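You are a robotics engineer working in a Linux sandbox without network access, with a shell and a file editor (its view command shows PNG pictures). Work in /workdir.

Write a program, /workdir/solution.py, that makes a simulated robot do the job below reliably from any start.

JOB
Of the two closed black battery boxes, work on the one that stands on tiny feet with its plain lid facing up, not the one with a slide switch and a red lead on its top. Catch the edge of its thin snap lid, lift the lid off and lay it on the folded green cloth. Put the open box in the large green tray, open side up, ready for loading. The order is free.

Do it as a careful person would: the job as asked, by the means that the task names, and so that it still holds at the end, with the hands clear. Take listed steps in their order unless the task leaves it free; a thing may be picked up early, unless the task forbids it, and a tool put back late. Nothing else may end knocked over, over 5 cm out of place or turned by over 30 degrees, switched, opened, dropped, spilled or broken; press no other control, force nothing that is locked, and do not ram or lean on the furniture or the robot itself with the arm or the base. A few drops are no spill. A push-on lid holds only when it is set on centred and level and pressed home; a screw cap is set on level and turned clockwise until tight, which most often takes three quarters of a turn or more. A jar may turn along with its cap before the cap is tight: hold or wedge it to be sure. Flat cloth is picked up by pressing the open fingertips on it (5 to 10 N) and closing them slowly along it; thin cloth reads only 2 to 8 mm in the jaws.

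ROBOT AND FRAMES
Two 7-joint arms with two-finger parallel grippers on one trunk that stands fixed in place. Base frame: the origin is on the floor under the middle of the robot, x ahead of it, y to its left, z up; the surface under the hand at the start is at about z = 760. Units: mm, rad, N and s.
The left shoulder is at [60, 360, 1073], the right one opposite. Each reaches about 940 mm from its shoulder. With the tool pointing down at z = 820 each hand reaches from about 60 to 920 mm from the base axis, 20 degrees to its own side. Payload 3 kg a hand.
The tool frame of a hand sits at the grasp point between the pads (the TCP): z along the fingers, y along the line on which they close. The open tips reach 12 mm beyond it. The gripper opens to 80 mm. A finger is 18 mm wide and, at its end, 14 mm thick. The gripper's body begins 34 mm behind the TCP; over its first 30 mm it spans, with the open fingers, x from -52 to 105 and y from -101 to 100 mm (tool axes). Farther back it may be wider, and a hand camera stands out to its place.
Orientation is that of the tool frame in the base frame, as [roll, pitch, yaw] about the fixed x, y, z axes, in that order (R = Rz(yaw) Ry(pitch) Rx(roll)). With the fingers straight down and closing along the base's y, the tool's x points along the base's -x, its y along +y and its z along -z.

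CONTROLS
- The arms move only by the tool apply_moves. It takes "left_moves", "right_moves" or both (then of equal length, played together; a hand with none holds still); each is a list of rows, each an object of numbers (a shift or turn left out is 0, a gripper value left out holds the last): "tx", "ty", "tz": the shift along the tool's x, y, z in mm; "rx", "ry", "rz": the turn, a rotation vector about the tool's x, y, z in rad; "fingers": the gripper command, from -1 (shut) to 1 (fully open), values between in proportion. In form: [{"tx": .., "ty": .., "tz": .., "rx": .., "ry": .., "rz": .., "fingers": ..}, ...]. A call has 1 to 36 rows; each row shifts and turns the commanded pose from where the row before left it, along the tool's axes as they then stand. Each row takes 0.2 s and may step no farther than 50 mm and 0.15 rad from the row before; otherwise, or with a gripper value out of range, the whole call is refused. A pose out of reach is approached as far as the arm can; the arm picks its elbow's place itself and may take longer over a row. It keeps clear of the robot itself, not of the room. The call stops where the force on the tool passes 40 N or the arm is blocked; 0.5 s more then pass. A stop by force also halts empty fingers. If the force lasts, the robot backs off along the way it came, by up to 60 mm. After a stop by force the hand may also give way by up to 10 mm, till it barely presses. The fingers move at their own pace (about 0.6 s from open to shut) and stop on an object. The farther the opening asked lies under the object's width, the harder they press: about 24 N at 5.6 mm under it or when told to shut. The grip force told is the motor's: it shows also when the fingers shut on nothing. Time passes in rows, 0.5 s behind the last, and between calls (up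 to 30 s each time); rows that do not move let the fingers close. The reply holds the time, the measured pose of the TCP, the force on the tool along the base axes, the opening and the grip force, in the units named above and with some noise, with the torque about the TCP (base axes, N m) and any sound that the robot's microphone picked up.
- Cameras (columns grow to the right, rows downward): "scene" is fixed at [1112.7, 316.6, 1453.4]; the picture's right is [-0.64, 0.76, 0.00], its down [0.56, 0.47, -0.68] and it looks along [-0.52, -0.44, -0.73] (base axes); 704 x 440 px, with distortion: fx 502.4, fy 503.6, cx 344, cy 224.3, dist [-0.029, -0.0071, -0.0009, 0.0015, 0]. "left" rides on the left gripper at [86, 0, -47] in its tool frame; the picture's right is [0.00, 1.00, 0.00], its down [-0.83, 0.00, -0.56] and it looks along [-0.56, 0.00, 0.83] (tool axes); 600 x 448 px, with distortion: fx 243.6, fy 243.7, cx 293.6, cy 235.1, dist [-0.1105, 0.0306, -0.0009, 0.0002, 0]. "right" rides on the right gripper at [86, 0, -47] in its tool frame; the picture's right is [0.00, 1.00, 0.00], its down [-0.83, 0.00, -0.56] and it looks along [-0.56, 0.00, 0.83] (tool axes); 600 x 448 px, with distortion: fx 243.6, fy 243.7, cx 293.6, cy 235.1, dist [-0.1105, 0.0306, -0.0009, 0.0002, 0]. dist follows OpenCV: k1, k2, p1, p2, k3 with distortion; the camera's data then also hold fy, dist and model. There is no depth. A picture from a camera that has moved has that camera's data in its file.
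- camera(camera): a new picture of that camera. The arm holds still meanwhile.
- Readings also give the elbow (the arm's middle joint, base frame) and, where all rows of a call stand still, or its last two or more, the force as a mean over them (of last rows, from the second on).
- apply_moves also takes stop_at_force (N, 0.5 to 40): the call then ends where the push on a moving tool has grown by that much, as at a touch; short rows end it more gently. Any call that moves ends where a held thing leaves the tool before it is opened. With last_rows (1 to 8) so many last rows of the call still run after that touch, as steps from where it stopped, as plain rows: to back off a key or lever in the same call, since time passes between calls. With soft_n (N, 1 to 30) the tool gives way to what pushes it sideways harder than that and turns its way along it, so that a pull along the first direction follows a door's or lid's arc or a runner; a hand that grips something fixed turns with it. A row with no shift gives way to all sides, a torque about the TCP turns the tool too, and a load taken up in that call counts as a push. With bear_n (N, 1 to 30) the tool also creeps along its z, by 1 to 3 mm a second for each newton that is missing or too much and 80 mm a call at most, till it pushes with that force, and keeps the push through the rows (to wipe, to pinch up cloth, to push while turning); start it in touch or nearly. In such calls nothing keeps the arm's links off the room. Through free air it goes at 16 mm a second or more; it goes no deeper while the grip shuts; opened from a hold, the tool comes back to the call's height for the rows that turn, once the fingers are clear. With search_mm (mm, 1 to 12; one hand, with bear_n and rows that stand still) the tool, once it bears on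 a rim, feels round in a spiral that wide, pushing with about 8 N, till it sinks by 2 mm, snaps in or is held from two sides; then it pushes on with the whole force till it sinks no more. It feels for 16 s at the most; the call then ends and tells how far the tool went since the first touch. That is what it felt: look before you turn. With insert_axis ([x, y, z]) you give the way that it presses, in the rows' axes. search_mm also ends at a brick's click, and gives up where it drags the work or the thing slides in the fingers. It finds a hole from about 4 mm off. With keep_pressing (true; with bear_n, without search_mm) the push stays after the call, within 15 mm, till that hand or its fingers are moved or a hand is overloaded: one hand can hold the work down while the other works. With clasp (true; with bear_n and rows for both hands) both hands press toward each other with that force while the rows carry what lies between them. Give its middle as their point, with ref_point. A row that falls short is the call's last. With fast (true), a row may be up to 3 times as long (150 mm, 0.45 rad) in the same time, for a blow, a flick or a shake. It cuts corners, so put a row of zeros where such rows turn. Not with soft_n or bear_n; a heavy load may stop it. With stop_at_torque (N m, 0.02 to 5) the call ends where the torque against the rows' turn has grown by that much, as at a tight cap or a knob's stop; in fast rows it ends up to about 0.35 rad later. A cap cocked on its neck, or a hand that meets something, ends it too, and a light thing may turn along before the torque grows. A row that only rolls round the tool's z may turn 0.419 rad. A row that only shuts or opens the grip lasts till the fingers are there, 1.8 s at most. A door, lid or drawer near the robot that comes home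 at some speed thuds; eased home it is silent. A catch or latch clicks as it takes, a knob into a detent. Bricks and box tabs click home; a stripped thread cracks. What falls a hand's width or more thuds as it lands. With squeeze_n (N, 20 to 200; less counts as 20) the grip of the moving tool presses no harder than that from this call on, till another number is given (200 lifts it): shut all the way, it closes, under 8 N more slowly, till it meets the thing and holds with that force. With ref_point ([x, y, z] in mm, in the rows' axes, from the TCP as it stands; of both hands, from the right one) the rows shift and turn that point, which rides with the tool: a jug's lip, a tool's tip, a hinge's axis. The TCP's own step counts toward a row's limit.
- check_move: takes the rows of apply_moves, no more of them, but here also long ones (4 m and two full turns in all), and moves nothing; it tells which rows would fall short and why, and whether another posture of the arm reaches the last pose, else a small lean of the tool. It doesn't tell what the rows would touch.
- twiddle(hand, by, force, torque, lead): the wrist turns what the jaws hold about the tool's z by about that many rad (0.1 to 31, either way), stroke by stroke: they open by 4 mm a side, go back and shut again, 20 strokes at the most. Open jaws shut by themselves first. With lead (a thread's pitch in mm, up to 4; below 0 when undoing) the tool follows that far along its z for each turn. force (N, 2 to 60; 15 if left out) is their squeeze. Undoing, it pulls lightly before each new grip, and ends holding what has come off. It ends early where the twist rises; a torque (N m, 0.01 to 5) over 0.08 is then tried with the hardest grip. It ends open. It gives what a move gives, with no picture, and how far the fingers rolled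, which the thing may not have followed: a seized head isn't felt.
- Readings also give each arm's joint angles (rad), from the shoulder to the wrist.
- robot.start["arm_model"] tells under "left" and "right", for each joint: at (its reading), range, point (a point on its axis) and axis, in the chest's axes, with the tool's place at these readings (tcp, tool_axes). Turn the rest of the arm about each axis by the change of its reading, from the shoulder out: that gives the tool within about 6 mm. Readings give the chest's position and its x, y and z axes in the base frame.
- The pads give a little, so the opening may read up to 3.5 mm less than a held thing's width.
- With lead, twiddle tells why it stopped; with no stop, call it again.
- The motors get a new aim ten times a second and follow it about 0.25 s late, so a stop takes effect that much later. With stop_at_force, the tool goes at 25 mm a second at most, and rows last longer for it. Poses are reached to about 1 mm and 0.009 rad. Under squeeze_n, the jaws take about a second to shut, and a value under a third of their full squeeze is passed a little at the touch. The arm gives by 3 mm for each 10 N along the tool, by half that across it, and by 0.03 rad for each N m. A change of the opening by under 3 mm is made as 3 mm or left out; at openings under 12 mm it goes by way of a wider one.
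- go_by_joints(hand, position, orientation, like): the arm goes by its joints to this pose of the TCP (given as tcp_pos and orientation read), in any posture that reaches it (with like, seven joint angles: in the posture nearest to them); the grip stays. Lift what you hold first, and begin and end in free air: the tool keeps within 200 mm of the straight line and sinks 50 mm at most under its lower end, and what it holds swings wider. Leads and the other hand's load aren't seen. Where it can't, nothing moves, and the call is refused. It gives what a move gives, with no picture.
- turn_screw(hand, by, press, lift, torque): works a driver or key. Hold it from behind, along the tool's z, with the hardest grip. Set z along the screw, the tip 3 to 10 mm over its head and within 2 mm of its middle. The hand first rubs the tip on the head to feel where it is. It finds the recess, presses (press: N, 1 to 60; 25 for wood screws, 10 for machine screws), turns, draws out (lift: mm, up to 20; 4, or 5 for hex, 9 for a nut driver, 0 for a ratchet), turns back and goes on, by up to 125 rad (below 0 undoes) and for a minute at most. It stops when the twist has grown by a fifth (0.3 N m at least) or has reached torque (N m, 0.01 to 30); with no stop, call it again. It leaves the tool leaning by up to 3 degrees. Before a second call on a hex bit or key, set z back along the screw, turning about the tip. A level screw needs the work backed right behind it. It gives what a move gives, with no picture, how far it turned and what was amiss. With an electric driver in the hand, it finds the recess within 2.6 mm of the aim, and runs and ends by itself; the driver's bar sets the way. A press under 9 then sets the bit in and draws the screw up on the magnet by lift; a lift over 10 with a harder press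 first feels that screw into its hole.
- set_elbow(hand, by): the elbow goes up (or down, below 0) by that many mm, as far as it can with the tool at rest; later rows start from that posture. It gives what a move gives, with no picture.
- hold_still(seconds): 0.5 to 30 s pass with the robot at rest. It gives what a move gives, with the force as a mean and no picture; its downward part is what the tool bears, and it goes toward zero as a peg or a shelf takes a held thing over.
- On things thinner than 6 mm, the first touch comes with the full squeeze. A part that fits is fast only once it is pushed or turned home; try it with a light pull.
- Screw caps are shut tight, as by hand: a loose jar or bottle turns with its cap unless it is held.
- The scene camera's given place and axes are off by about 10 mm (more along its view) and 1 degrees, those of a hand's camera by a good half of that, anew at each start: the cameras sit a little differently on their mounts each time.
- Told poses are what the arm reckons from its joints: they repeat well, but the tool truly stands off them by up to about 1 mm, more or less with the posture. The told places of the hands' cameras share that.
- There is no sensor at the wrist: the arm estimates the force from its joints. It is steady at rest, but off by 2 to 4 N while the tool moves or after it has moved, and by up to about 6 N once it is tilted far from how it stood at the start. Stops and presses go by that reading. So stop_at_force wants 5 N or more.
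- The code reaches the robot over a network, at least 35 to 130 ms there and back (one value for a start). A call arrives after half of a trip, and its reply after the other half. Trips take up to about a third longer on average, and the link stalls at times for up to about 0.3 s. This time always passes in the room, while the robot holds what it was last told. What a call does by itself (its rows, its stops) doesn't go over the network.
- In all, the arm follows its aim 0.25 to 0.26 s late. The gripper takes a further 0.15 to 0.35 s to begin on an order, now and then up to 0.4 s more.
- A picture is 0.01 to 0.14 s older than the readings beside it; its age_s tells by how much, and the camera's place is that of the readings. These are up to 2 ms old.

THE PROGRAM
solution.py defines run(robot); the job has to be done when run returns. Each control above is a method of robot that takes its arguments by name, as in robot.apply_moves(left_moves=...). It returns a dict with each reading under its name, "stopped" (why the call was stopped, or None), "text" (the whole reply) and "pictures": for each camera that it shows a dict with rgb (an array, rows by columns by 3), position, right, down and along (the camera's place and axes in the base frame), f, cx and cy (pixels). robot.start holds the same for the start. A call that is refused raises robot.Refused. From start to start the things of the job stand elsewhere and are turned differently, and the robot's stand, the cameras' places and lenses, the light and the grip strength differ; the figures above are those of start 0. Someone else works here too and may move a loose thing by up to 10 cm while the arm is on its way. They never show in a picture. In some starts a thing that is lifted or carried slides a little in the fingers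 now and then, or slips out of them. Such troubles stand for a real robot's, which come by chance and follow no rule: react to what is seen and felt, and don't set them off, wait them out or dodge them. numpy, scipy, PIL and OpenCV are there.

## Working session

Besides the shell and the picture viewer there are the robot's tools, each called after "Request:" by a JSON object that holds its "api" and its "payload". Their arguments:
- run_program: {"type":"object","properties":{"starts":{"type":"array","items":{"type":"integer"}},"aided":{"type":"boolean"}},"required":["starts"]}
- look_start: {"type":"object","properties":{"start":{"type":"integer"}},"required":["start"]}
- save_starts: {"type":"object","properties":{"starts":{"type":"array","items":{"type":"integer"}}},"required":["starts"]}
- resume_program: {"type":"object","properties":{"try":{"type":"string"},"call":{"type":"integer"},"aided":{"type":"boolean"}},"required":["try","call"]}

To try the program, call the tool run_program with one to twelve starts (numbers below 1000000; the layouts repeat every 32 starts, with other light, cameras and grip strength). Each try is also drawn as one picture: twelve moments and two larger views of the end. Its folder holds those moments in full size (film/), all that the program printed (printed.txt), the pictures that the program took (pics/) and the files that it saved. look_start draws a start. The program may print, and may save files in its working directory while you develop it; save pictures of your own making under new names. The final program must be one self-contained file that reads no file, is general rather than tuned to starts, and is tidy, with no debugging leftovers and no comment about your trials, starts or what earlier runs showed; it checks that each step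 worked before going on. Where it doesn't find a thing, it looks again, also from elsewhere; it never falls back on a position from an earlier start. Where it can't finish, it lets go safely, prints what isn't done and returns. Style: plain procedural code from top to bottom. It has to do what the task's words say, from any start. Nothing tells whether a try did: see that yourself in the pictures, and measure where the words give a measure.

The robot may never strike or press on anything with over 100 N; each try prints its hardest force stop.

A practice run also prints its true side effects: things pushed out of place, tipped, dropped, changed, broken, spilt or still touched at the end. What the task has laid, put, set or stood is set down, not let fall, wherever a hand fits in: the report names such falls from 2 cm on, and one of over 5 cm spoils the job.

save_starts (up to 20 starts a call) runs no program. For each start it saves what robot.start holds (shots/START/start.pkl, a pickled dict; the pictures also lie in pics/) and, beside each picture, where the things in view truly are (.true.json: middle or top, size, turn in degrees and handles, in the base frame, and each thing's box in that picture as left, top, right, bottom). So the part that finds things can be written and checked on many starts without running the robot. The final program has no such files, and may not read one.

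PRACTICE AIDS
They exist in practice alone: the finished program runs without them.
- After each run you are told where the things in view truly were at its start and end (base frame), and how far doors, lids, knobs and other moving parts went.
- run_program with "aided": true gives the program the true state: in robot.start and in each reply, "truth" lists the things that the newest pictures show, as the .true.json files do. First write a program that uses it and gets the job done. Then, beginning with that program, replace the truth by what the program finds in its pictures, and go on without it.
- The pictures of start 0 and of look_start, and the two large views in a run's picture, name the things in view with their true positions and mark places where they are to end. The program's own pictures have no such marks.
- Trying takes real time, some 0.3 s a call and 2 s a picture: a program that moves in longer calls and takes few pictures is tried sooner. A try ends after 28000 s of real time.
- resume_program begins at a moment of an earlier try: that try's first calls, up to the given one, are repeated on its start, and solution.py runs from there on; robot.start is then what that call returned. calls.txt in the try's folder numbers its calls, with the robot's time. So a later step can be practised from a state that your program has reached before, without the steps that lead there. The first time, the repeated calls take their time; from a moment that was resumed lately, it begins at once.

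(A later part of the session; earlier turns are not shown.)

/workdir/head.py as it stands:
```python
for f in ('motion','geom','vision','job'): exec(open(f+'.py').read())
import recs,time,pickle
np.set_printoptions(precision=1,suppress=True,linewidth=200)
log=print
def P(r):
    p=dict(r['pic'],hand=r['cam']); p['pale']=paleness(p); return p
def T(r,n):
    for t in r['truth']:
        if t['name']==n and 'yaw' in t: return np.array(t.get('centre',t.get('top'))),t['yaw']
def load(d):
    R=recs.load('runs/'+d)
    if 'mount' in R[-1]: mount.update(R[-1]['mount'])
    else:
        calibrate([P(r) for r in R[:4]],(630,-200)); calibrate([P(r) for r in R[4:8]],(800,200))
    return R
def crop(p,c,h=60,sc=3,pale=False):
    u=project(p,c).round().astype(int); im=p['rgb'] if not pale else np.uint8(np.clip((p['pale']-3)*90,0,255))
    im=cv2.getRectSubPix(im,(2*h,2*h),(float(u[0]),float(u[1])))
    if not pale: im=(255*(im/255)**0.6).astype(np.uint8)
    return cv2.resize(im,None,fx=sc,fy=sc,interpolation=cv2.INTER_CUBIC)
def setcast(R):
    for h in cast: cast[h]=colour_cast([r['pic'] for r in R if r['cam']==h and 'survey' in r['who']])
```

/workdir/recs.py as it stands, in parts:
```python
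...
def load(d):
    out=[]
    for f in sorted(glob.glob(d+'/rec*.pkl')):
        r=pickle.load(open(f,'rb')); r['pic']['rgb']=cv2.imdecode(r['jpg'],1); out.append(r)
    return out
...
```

```bash
cd /workdir && sed -n 341,670p job.py
```

```text
        room = np.roll(GREEN_SIZE["tray"][:2], quarter) / 2 - [28, 18]
        local = frame[:, :2] @ (spot[:2] - tray["at"])
        spot += (np.clip(local, -room, room) - local) @ frame
        slack = max(local[0] + room[0], 0)
        opening = min(slack + advance, 75)
        advance = max(opening - slack, 0)
    cost = clutter(pose, advance * frame[0], box) + 10 * (advance < 10)
    if box is not None and box[2] > spot[2] + 5:
        swept = spot + np.linspace(advance - opening - 7, advance + 7, 20)[:, None] * frame[0]
        cost += 30 * np.mean([inside(swept, box, box[3], BOX, margin) for margin in (-4, 2, 8)])
    return cost, way, spot, opening, advance


def draw_clear(robot, hand, pose, box=None):
    """Draws the box or the lid under one fingertip to where it has more room; the other one props the tray's wall."""
    plans = [plan_draw(pose, quarter, box) for quarter in range(4)]
    _, way, spot, opening, advance = min(plans, key=lambda plan: plan[0])
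    sign = np.sin(way - grip_yaw(hand, spot, way + np.pi / 2))
    log("  draw", np.round(spot, 1), round(np.degrees(way)), opening, advance)
    _, z = come_down_on(robot, hand, spot, way + np.pi / 2, 3, 0.1 * sign)
    if z < spot[2] + TIP + 9:
        step = sign * (advance - opening / 2) / 12
        rows = [{"ty": step, "fingers": (3 + opening * i / 12) / 40 - 1} for i in range(1, 13)]
        play(robot, hand, rows + [{}, {}], bear_n=4)
    if holding(hand):
        fingers(robot, hand, max(now[hand + "_finger_gap"] - 6, 0))
    rise(robot, hand)
    return pose + [*(advance * heading(way)), 0, 0, 0, 0]


# The box

def stand_in_tray(robot, hand, pitch):
    """Lays the plug of the box's hanging lead in one end of the tray and draws the box to the other."""
    flipped = np.cos(tool(hand)[1][0] - places["lead"]) < 0
    toward = np.radians(25) - np.pi * flipped
    if hand == "left":
        toward = bearing(hand, places["tray"]["at"]) + np.radians(10)
    along = toward + wrap(places["tray"]["yaw"] - toward, np.pi)
    lead = along - np.radians(15)
    if hand == "left":
        lead = np.clip(lead, toward - np.radians(60), toward + np.radians(30))
    turn = (lead + np.pi * (flipped or hand == "left"), pitch)
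    shift = BOX_GRIP[hand][0] * heading(turn[0])
    start = 70 * heading(along) + 15 * heading(along + np.pi / 2) - 36 * heading(lead) + shift
    places["lead"] = lead
    if not carry(robot, hand, "tray", start + [0, 0, HOP_Z], turn):
        return False
    along += wrap(places["tray"]["yaw"] - along, np.pi)
    goal = places["tray"]["at"] + (shift - 40 * heading(along) - 8 * heading(lead))[:2]
    for spot in np.linspace(tool(hand)[0][:2], goal, 10):
        if tool(hand)[0][2] > CLEAR_Z + 3 and not move(robot, hand, [*spot, CLEAR_Z], turn, step=15):
            return False
    return move(robot, hand, [*goal, TABLE_Z + 42], turn, step=15) and within("tray", tool(hand)[0], -30)


def turn_over(robot, giver, pitch):
    """Passes the box between the hands, held face to face, so that it ends upturned. Gives its new hand and pitch."""
    taker, facing = OTHER[giver], {"left": np.pi, "right": 0.0}
    pitches = {giver: pitch, taker: BOX_GRIP[taker][1]}
    level = {hand: (facing[hand] - pitches[hand], 0.0, -np.pi / 2) for hand in facing}
    away = {hand: heading(facing[hand] - np.pi / 2) for hand in facing}
    grip = {hand: MEETING + BOX_GRIP[hand][0] * heading(facing[hand]) + (BOX[2] / 2 + 1) * away[hand]
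            for hand in facing}
    places["lead"] = facing[giver] + np.pi * (np.cos(tool(giver)[1][0] - places["lead"]) < 0)
    rest(robot, taker)
    route = [(giver, 0, (facing[giver], 0), None), (giver, 0, level[giver], None), (taker, 200, (facing[taker], 0), 54),
             (taker, 200, level[taker], 54), (taker, 35, level[taker], 54)]
    if all(move(robot, hand, grip[hand] + far * away[hand], turn, gap, 25) and holding(giver)
           for hand, far, turn, gap in route):
        if move(robot, taker, grip[taker], level[taker], step=5, stop_at_force=10):
            fingers(robot, taker, 0, squeeze_n=200)
    passed = holding(taker) and abs(now[taker + "_finger_gap"] - BOX[1]) < 4
    keeper, free = (taker, giver) if passed else (giver, taker)
    fingers(robot, free, 54)
    move(robot, free, tool(free)[0] + 200 * away[free], step=20)
    move(robot, free, tool(free)[0], (facing[free], 0))
    rest(robot, free)
    for lean in (0, pitches[keeper]):
        move(robot, keeper, grip[keeper], (facing[keeper], lean))
    return keeper, pitches[keeper]


def grip_box(robot, hand, pose):
    """Grips the box by its long sides. Gives the pitch at which the hand holds it level, or None."""
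    yaw, (shift, lean) = grip_yaw(hand, pose, pose[3]), BOX_GRIP[hand]
    share = shift * np.cos(yaw - pose[3]) / (BOX[0] / 2)
    if finger_room(pose, [[share, -1], [share, 1]]) < 4:
        places["box"] = draw_clear(robot, hand, pose)
        return None
    slope, gap = np.arcsin(face_axes(pose)[:, 2] @ heading(yaw)), pose[6] + 10 + 20 * abs(pose[5])
    pitch = np.clip(np.clip(lean + slope, *PITCHES) - slope, *PITCHES)
    pitch = pitch if overreach(hand, pose[:3], (yaw, pitch)) < 0 else lean
    offset = shift * heading(yaw) - BOX[2] / 2 * face_axes(pose)[:, 2] + [0, 0, BOX[2] / 2 + 1]
    pose = hover(robot, hand, pose, offset + [0, 0, 40 if hand == "left" else 65], (yaw, pitch), gap)
    if pose is None:
        return None
    turn, grip = (grip_yaw(hand, pose, pose[3]), pitch), pose[:3] + offset
    for wider in (0, 16):
        move(robot, hand, grip + [0, 0, 30], turn, step=15)
        if wider:
            fingers(robot, hand, gap + wider)
        if move(robot, hand, grip, turn, step=6, stop_at_force=8) or tool(hand)[0][2] < grip[2] + 6:
            fingers(robot, hand, 0, squeeze_n=200)
            if holding(hand) and now[hand + "_finger_gap"] > pose[6] - 6:
                return np.clip(pitch + slope, *PITCHES)
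            fingers(robot, hand, gap + wider)
            break
    rise(robot, hand)
    return None


def hoist(robot, hand, pose, pitch):
    """Takes the gripped box away from its neighbours and up till its lead hangs free. Ends early if it slides."""
    (x, y, z), (yaw, _, _) = tool(hand)
    above, side = np.array([x, y, max(LOW_Z, z + 35)]), heading(yaw + np.pi / 2)
    side *= np.sign(side[:2] @ (places["tray"]["at"] - above[:2]))
    stops = [above + far * side for far in (110, 80, 50) if apart(above, places["tray"]["at"]) > 200]
    stops = [above, *[stop for stop in stops if not within("tray", stop, 50)][:1]]
    width = face_width(look(robot, hand), pose)
    for stop, step in zip([*stops, [*stops[-1][:2], HOP_Z]], (10, 20, 25)):
        if not (move(robot, hand, stop, (yaw, pitch), step=step) and holding(hand)):
            return False
        slid = dark_reach(look(robot, hand))[1] < 0.93 * width
        log("  width", round(width), slid)
        if slid and now["regrips"] < 3:
            now["regrips"] += 1
            return False
    return True


def move_box(robot, face, pose):
    """Stands the box in the tray, underside down. Tells whether it was held till it stood there."""
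    hand, arrived = hand_for(pose), False
    pitch = grip_box(robot, hand, pose)
    if pitch is None:
        return False
    if hoist(robot, hand, pose, pitch):
        if face == "underside":
            hand, pitch = turn_over(robot, hand, pitch)
        arrived = holding(hand) and stand_in_tray(robot, hand, pitch)
        if holding(hand) and not arrived:
            bring_aside(robot, hand)
    places["box"] = np.array([*tool(hand)[0][:2], TABLE_Z + BOX[2], tool(hand)[1][0], 0, 0, BOX[1]])
    return set_down(robot, hand, 34 if face == "side" else 20) and arrived


def underside_way(robot, pose):
    """Looks at both flanks of the box that lies on its side. Gives the way that the one with the switch faces."""
    yaw, unlike = grip_yaw("right", pose, pose[3]), {}
    for way in (-1, 1):
        pic = view(robot, "right", pose, 170, (yaw, VIEW_TURN["right"][1]), 110 * way)
        middle = pose[:3] + way * pose[6] / 2 * heading(yaw + np.pi / 2) - [0, 0, 12]
        marks = face_marks(pic, np.array([*middle, yaw, 0, np.pi / 2, BOX[1] - 3]))
        log("  flank", way, *[round(float(m), 3) for m in marks])
        unlike[way] = np.abs(np.log(np.maximum(marks[1:], 0.01) / [0.08, 0.3])).sum()
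    return yaw + min(unlike, key=unlike.get) * np.pi / 2


def tip_over(robot, pose):
    """Takes the box that lies on its side by its ends, and tilts it past its balance toward its underside."""
    hand, way = "right", underside_way(robot, pose)
    yaw = grip_yaw(hand, pose, way)
    first, last = np.radians(-8 + np.array([23, -23]) * np.cos(yaw - way))
    grip = pose[:3] - 7 * axes(yaw, first)[:, 2]
    edge = pose[:3] + pose[6] / 2 * heading(way) - [0, 0, BOX[1]]
    tilted = edge - 20 * heading(way) + axes(yaw, last) @ axes(yaw, first).T @ (grip - edge)
    travel(robot, hand, grip + [0, 0, 40], (yaw, first), 80)
    if move(robot, hand, grip, (yaw, first), step=5, stop_at_force=6):
        fingers(robot, hand, 0, squeeze_n=20)
        if holding(hand) and move(robot, hand, grip + [0, 0, 10], (yaw, first), step=5):
            move(robot, hand, tilted + [0, 0, 10], (yaw, last), step=4)
            move(robot, hand, tilted + [0, 0, 1], (yaw, last), step=2, stop_at_force=5)
    let_go(robot, hand)


# The lid

def settle(robot, hand, place, turn):
    """Brings the TCP's height to within about a tenth of a millimetre."""
    move(robot, hand, place, turn, step=3)
    for _ in range(10):
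        here, lean = tool(hand)
        if abs(here[2] - place[2]) < 0.11:
            return
        move(robot, hand, here + 0.7 * (place - here), lean + 0.5 * wrap(np.array([*turn, 0]) - lean))


def feel_top(robot, hand, pose, turn):
    """Touches the lid's top with the fingertips close together. Gives the TCP's height, or None if that is amiss."""
    x, y, top = pose[:3]
    move(robot, hand, [x, y, top + TIP + 9], turn, gap=15, step=15)
    for _ in range(2):
        if tool(hand)[0][2] > top + TIP + 3:
            move(robot, hand, [x, y, top + TIP - 6], turn, step=0.6, stop_at_force=5)
    if not now["stopped"] or abs(tool(hand)[0][2] - TIP - top) > 5:
        return None
    for push in (4,) if now["unsnapped"] else (12, 4):
        play(robot, hand, [{}] * 8, bear_n=push)
    return tool(hand)[0][2]


def lift_lid(robot, pose):
    """Catches the lid's edges at the seam with the fingertips and lifts it off. Tells whether the hand has it."""
    hand = "right"
    pose = hover(robot, hand, pose, [0, 0, 68], (grip_yaw(hand, pose, pose[3]), 0), 42)
    if pose is None:
        return False
    turn, (x, y) = (grip_yaw(hand, pose, pose[3]), 0), pose[:2]
    touch = feel_top(robot, hand, pose, turn)
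    if touch is None:
        rise(robot, hand)
        return False
    move(robot, hand, [x, y, touch + 6], turn)
    seam, loose = list(SEAM_DEPTHS), list(LOOSE_DEPTHS)
    while seam and (loose or not now["unsnapped"]):
        depth = (loose if now["unsnapped"] else seam).pop(0)
        fingers(robot, hand, 42)
        settle(robot, hand, np.array([x, y, touch - depth]), turn)
        fingers(robot, hand, 0, squeeze_n=200)
        log("  pinch", round(touch, 1), depth, round(touch - tool(hand)[0][2], 2), now["right_finger_gap"], now["unsnapped"])
        if now["right_finger_gap"] < BOX[1] - 4:
            break
        if now["unsnapped"] or not seam:
            before = dark_reach(look(robot, hand))[0]
            move(robot, hand, [x, y, touch - depth + 4], turn, step=0.5)
            if not (move(robot, hand, [x, y, LID_Z], turn, step=4) and holding(hand)):
                break
            change = dark_reach(look(robot, hand))[0] - before
            log("  lift", before, change, now["right_finger_gap"])
            if abs(change) > 12:
                return True
            if not move(robot, hand, [x, y, touch - depth + 0.5], turn, step=2, stop_at_force=8):
                break
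    let_go(robot, hand)
    return False


def pick_lid(robot, hand, pose, box):
    """Takes up the loose lid by two edges where the fingers have room. Tells whether the hand has it."""
    first, second, score = best_grip(pose, box)
    middle, yaw = (first + second) / 2, np.arctan2(*(second - first)[1::-1]) + np.pi / 2
    log("  plan", round(score, 1), np.round(middle, 1), round(np.degrees(yaw)), round(apart(first, second)))
    if score > -4:
        turn, z = come_down_on(robot, hand, middle, yaw, min(apart(first, second) + 10, 80))
    if score <= -4 or z > middle[2] + TIP + 2:
        places["lid"] = draw_clear(robot, hand, pose, box)
        return False
    if now["stopped"] and z > TABLE_Z + TIP + 10 and apart(middle, box) < 60:
        settle(robot, hand, np.array([*middle[:2], z + 0.6]), turn[:2])
    fingers(robot, hand, 0, squeeze_n=20)
    log("  picked", round(z - TIP - middle[2], 1), now[hand + "_finger_gap"])
    lowest = min(face_points(pose, CORNERS)[:, 2].min(), z - TIP)
    if holding(hand):
        move(robot, hand, [*middle[:2], z + RIM_Z + 14 - lowest], turn, step=5)
    if not holding(hand):
        let_go(robot, hand)
    return holding(hand)


def lay_lid(robot, hand):
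    """Lays the held lid in the middle of the cloth; the left hand lays it where the right one can take it."""
    (_, _, z), turn = tool(hand)
    arrived = False
    for _ in range(2):
        if holding(hand) and not arrived:
            on_edge = now[hand + "_finger_gap"] < 10
            height = np.array([0, 0, max(z, RIM_Z + TIP + 14) + 35 * on_edge])
            if height[2] > tool(hand)[0][2] + 3:
                move(robot, hand, [*tool(hand)[0][:2], height[2]], turn, step=10)
            arrived = carry(robot, hand, "cloth", height, turn) if hand == "right" else bring_aside(robot, hand)
    places["lid"] = tool(hand)[0]
    set_down(robot, hand, TIP)


# The job

def prepare(robot):
    """Calibrates both hand cameras and finds the tray, the cloth and the box."""
    pics = survey(robot, "right")
    locate_green(robot, "tray", pics, (620, -150))
    locate_green(robot, "cloth", pics, (620, -330))
    rest(robot, "right")
    pick_out_box(robot, survey(robot, "left"), LOOKOUTS[0])
    places["lead"] = 0.0
    log("  mount", *[np.round(mount[h] * [1, 1, 1, 57, 57, 57], 1) for h in mount], places["tray"]["at"], places["cloth"]["at"], places["box"], len(places["others"]))


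def work(robot):
    """Looks at how things stand and does the next step, until the box is open in the tray and the lid on the cloth."""
    stood, misses = False, 0
    for _ in range(ROUNDS):
        face, box = seek_box(robot)
        if apart(box, places["tray"]["at"]) < 200:
            locate_green(robot, "tray", [view(robot, "right", places["tray"]["at"], 260)], places["tray"]["at"])
        lid = seek_lid(robot, box) if face == "hollow" or apart(places.get("lid", box), box) > 150 else None
        if lid is not None:
            face = "underside" if face == "plain" else face
            locate_green(robot, "cloth", [view(robot, "right", places["cloth"]["at"], 260)], places["cloth"]["at"])
            done["the lid lies on the cloth"] = lies_on("cloth", lid)
        done["the open box stands in the tray"] = face == "hollow" and stood and lies_on("tray", box)
        roomy = stood and within("tray", face_points(box, np.multiply(CORNERS, [0.5, 76 / box[6]])), -3).all()
        if lid is not None and not lies_on("cloth", lid):
            if pick_lid(robot, hand_for(lid), lid, box):
                lay_lid(robot, hand_for(lid))
        elif done["the open box stands in the tray"]:
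            return
        elif face == "side" and roomy and within("tray", face_points(box, np.multiply(CORNERS, [1, 4.6])), -5).all():
            tip_over(robot, box)
        elif face != "plain" or not (roomy and lies_on("tray", box)) or misses == 3:
            stood, misses = move_box(robot, face, box), 0
        elif lift_lid(robot, box):
            lay_lid(robot, "right")
        else:
            misses += 1


def run(robot):
    now.update(robot.start, unsnapped=False, regrips=0)
    done.update({"the lid lies on the cloth": False, "the open box stands in the tray": False})
    try:
        prepare(robot)
        work(robot)
    except (RuntimeError, robot.Refused) as trouble:
        print("Stopped:", trouble)
    for hand in ("left", "right"):
        set_down(robot, hand)
        rest(robot, hand)
    for goal, reached in done.items():
        print("Done:" if reached else "NOT done:", goal)
```

```bash
cd /workdir; cat lg.sh recs.py t_side.py res.py x15.py; ls runs | tail -15
```

```text
#!/bin/bash
# ./lg.sh RUNDIR FROMCALL NLINES : compact log
sed -n "/^$2 /,\$p" runs/$1/log.txt | grep -vE '^[0-9]+ [lr] \S*(travel|settle) ' | sed -E 's/the force on the tool changed by as much as/TOUCH/; s/, /,/g; s/seek_(box|lid)\/sightings\///; s/^([0-9]+ [lr] \S+) [0-9.]+ /\1 /; s/ +/ /g; s/PIC [0-9]+ //; s/\(.box lid.,/(lid/; s/\(.box.,/(box/' | awk '!/ inspect /||(n++%2==0)' | cut -c1-150 | head -${3:-60}
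import pickle,glob,cv2,numpy as np
def load(d):
    out=[]
    for f in sorted(glob.glob(d+'/rec*.pkl')):
        r=pickle.load(open(f,'rb')); r['pic']['rgb']=cv2.imdecode(r['jpg'],1); out.append(r)
    return out
def sheet(ims,cols,out='pics/a.png',sc=1.0,labels=None):
    ims=[cv2.resize(np.ascontiguousarray(i),None,fx=sc,fy=sc,interpolation=cv2.INTER_AREA if sc<1 else cv2.INTER_CUBIC) for i in ims]
    ims=[i if i.ndim==3 else cv2.cvtColor(i,cv2.COLOR_GRAY2RGB) for i in ims]
    H=max(i.shape[0] for i in ims);W=max(i.shape[1] for i in ims); rows=(len(ims)+cols-1)//cols
    M=np.zeros((rows*H,cols*W,3),np.uint8)
    for k,i in enumerate(ims):
        if labels: cv2.putText(i,str(labels[k]),(3,13),0,0.45,(255,255,0),1)
        M[k//cols*H:k//cols*H+i.shape[0],k%cols*W:k%cols*W+i.shape[1]]=i
    cv2.imwrite(out,M[...,::-1])
if __name__=='__main__':
    import sys
    sc,cols=float(sys.argv[1]),int(sys.argv[2]); ims=[];L=[]
    for a in sys.argv[3:]:
        d,ks=a.split(':'); R=load('runs/'+d)
        for k in ks.split(','):
            for j in (range(int(k.split('-')[0]),min(len(R),int(k.split('-')[1])+1)) if '-' in k[1:] else [int(k)]):
                ims.append(R[j]['pic']['rgb']); L.append(f"{d} {j} c{R[j]['call']}")
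    sheet(ims,cols,sc=sc,labels=L)
exec(open('head.py').read())
def fits(d,c,show=6):
    R=load(d); setcast(R) if any('survey' in r['who'] for r in R) else None
    rs=[r for r in R if r['call'] in (c,c+2)]; pics=[P(r) for r in rs]; near=rs[0]['places']['box']; print(d,c,[ (t['centre'],t['yaw'],t['tilt']) for t in rs[0]['truth'] if t['name']=='footed battery box'])
    guesses = [guess for pic in pics for z in (20, 3) for guess in dark_rectangles(pic, near, TABLE_Z + z, 180)]
    guesses += [guess + [0, 0, 14, 0, 0, 0, -14] for guess in guesses if guess[2] > TABLE_Z + 10]
    for pose,share in sorted((fit_face(pics, guess, FREE_FIT) for guess in guesses), key=lambda fit: -fit[1]):
        if apart(pose,near)<60: print('  ',pose[:3],np.degrees(pose[3:6]),round(pose[6],1),round(share,2))
fits('065_start127',96); fits('065_start127',110); fits('065_start127',54); fits('058_start20',164);fits('058_start20',147)
# res.py RUN CALL [xfile]: build solution.py that resumes work() with the state recorded before CALL
import sys,recs,pickle,base64,subprocess
d,c=sys.argv[1],int(sys.argv[2])
R=recs.load('runs/'+d)
r=[r for r in R if r['call']<=c][-1]
s=base64.b64encode(pickle.dumps((r['mount'],r['places'],{h:__import__('head').colour_cast([q['pic'] for q in R if q['cam']==h and 'survey' in q['who']]) for h in ('left','right')}))).decode()
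UNS=not __import__("os").environ.get("SNAP")
x=f'''
def prepare(robot):
    import pickle,base64
    m,p,c=pickle.loads(base64.b64decode("{s}"))
    mount.update(m); cast.update(c); places.update(p); now.update(unsnapped={UNS})
    play(robot,'right',[{{}}])
'''+''.join(open(f).read() for f in sys.argv[3:])
open('/tmp/xr.py','w').write(x); subprocess.run(['bash','mkx.sh','/tmp/xr.py'])


_lift, _lay, _state = lift_lid, lay_lid, {}


def toss(robot):
    rng = _state['rng']
    _state['tossed'] = True
    face, box = seek_box(robot)
    for _ in range(2):
        if not holding('right'):
            grip_box(robot, 'right', box)
    (x, y, _), turn = tool('right')
    t = places['tray']
    if rng.random() < 0.65:
        spot = t['at'] + (rng.uniform(-60, 20) * heading(t['yaw']) * np.sign(heading(t['yaw'])[:2] @ (t['at'] - [x, y])) + rng.uniform(-25, 25) * heading(t['yaw'] + np.pi / 2))[:2]
    else:
        spot = np.array([x, y]) + 130 * heading(turn[0] + rng.choice([-1, 1]) * np.pi / 2)[:2]
    z = TABLE_Z + 115
    move(robot, 'right', [x, y, z], turn, step=15)
    roll = rng.choice([-1, 1]) * rng.uniform(0.7, 1.0)
    move(robot, 'right', [*spot, z], (turn[0], 0, roll), step=15)
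    fingers(robot, 'right', 80)
    move(robot, 'right', [*spot, z + 50], (turn[0], 0, 0), step=15)
    log('RES tossed', [(t['name'][15:], t['centre'], t['yaw'], t['tilt']) for t in now['truth'] if 'footed battery' in t['name'] and 'yaw' in t])


def lift_lid(robot, pose):
    if 'rng' not in _state:
        _state['rng'] = np.random.default_rng(int(abs(sum(robot.start['left_tcp_pos'])) * 10) + int(pose[0] * 100))
        if _state['rng'].random() < 0.5:
            toss(robot)
            return False
    return _lift(robot, pose)


def lay_lid(robot, hand):
    _lay(robot, hand)
    if 'tossed' not in _state and 'rng' in _state and within('cloth', places['lid'], 0):
        toss(robot)
066_start127
067_start0
067_start1
068_start0
068_start1
068_start10
068_start14
068_start2
068_start3
068_start4
068_start5
068_start6
068_start7
068_start8
068_start9
```

```bash
cd /workdir && for s in 4 7 10; do echo == $s; grep -n "RES tossed" runs/068_start$s/log.txt | cut -c1-250; wc -l runs/068_start$s/log.txt; python3 -c "
import recs
R=recs.load('runs/068_start$s'); print(len(R), [(i,r['call']) for i,r in enumerate(R)][-40:])"; done
```

```text
== 4
144:RES tossed [('box', [600.0, -194.0, 778.0], 26.0, 90), ('box lid', [552.0, -391.0, 781.0], 98.0, 180)]
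184 runs/068_start4/log.txt
53 [(13, 31), (14, 38), (15, 40), (16, 42), (17, 46), (18, 48), (19, 50), (20, 52), (21, 54), (22, 64), (23, 66), (24, 68), (25, 70), (26, 79), (27, 82), (28, 87), (29, 89), (30, 91), (31, 93), (32, 95), (33, 97), (34, 104), (35, 110), (36, 112), (37, 114), (38, 123), (39, 125), (40, 127), (41, 129), (42, 131), (43, 133), (44, 135), (45, 137), (46, 139), (47, 141), (48, 143), (49, 145), (50, 147), (51, 149), (52, 151)]
== 7
71:RES tossed [('box', [611.0, -93.0, 772.0], 180.0, 1), ('box lid', [619.0, -102.0, 782.0], -15.0, 179)]
106 runs/068_start7/log.txt
35 [(0, 2), (1, 4), (2, 6), (3, 8), (4, 11), (5, 13), (6, 15), (7, 17), (8, 19), (9, 21), (10, 23), (11, 27), (12, 29), (13, 31), (14, 33), (15, 35), (16, 44), (17, 46), (18, 48), (19, 50), (20, 52), (21, 54), (22, 63), (23, 65), (24, 67), (25, 69), (26, 71), (27, 73), (28, 75), (29, 77), (30, 79), (31, 81), (32, 83), (33, 85), (34, 87)]
== 10
94:RES tossed [('box', [558.0, -326.0, 776.0], -111.0, 90), ('box lid', [690.0, -406.0, 781.0], -110.0, 0)]
218 runs/068_start10/log.txt
71 [(31, 93), (32, 95), (33, 97), (34, 99), (35, 101), (36, 103), (37, 105), (38, 107), (39, 109), (40, 111), (41, 113), (42, 115), (43, 119), (44, 121), (45, 127), (46, 129), (47, 131), (48, 133), (49, 135), (50, 137), (51, 139), (52, 141), (53, 143), (54, 150), (55, 152), (56, 154), (57, 156), (58, 158), (59, 160), (60, 162), (61, 164), (62, 166), (63, 168), (64, 170), (65, 172), (66, 174), (67, 176), (68, 178), (69, 180), (70, 182)]
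```

```bash
cd /workdir && python3 recs.py 0.8 3 068_start4:35-40 && ./lg.sh 068_start4 110 60
```

```text
110 r lay_lid/toss/inspect (box[503,-145,771],-114,0) (lid[552,-391,781],98,180)
112 r lay_lid/toss/inspect (box[503,-145,771],-114,0)
 thing hollow [ 504.5 -144.4 777.4] [156. -1.3 -3.4] 0.93 0.1 0.288 0.31
114 r lay_lid/toss/grip_box/hover (box[503,-145,771],-114,0) (lid[552,-391,781],98,180)
 hover [ 504. -144.4 777.4] [156.1 -1.3 -3.4] 0.73
115 r lay_lid/toss/grip_box [522.5,-152.0,808.9] [-3.14,-0.002,2.73] [1.4,-0.4,-0.3] g 43.6 0.0 
116 r lay_lid/toss/grip_box [522.5,-152.3,778.7] [-3.14,-0.002,2.721] [-0.3,1.0,0.4] g 43.6 0.0 
117 r lay_lid/toss/grip_box/fingers [522.4,-152.3,778.7] [-3.14,-0.002,2.721] [-0.4,1.0,0.3] g 32.6 41.0 
118 r lay_lid/toss [522.3,-152.2,874.8] [3.14,0.002,2.723] [0.9,-0.6,-1.3] g 32.0 38.5 
119 r lay_lid/toss [565.5,-174.8,875.4] [2.152,-0.004,2.721] [0.0,1.8,-0.4] g 32.0 38.6 
120 r lay_lid/toss/fingers [565.6,-175.1,875.6] [2.152,-0.004,2.721] [0.1,1.9,-0.4] g 79.8 0.1 
121 r lay_lid/toss [565.5,-175.1,925.6] [3.138,0.005,2.721] [-0.6,-0.1,-1.0] g 79.8 0.1 
RES tossed [(box[600.0,-194.0,778.0],26.0,90),(lid[552.0,-391.0,781.0],98.0,180)]
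123 r inspect (box[600,-194,778],26,90) (lid[552,-391,781],98,180)
127 r seek_box/sightings (box[600,-194,778],26,90)
129 r inspect (box[600,-194,778],26,90) (lid[552,-391,781],98,180)
 thing underside [ 607.6 -189.4 765.2] [126.1 2.4 4.6] 0.61 0.05 0.076 0.78
133 r inspect (box[600,-194,778],26,90) (lid[552,-391,781],98,180)
 thing plain [ 601.1 -193.9 781.1] [126.5 1.6 -57.9] 0.83 0.06 0.043 0.15
137 r seek_box/sightings (box[600,-194,778],26,90)
139 r seek_box/sightings (box[600,-194,778],26,90) (lid[552,-391,781],98,180)
141 r inspect (box[600,-194,778],26,90) (lid[552,-391,781],98,180)
 thing plain [ 553.3 -389.8 781.8] [ 8.3 1.7 -0.1] 0.98 0.05 0.032 0.06
145 r seek_box/sightings (box[600,-194,778],26,90)
147 r seek_box/sightings (box[600,-194,778],26,90)
149 r inspect (box[600,-194,778],26,90) (lid[552,-391,781],98,180)
PRINT Stopped: the battery box was not found
152 l set_down/let_go/fingers [540.2,329.7,1000.1] [3.14,-0.433,-0.068] [3.7,-0.1,-2.6] g 52.4 0.0 
153 l rest [540.2,329.6,1000.1] [3.14,-0.433,-0.068] [3.4,-0.1,-2.7] g 52.4 0.0 
154 r set_down/let_go/fingers [536.3,-88.8,874.1] [-3.138,-0.176,-3.138] [1.2,-0.9,0.6] g 79.8 0.1 
155 r rest [499.6,-500.2,999.4] [3.14,-0.173,3.14] [1.2,0.4,-0.6] g 79.8 0.2 
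PRINT NOT done: the lid lies on the cloth
PRINT Done: the open box stands in the tray
```

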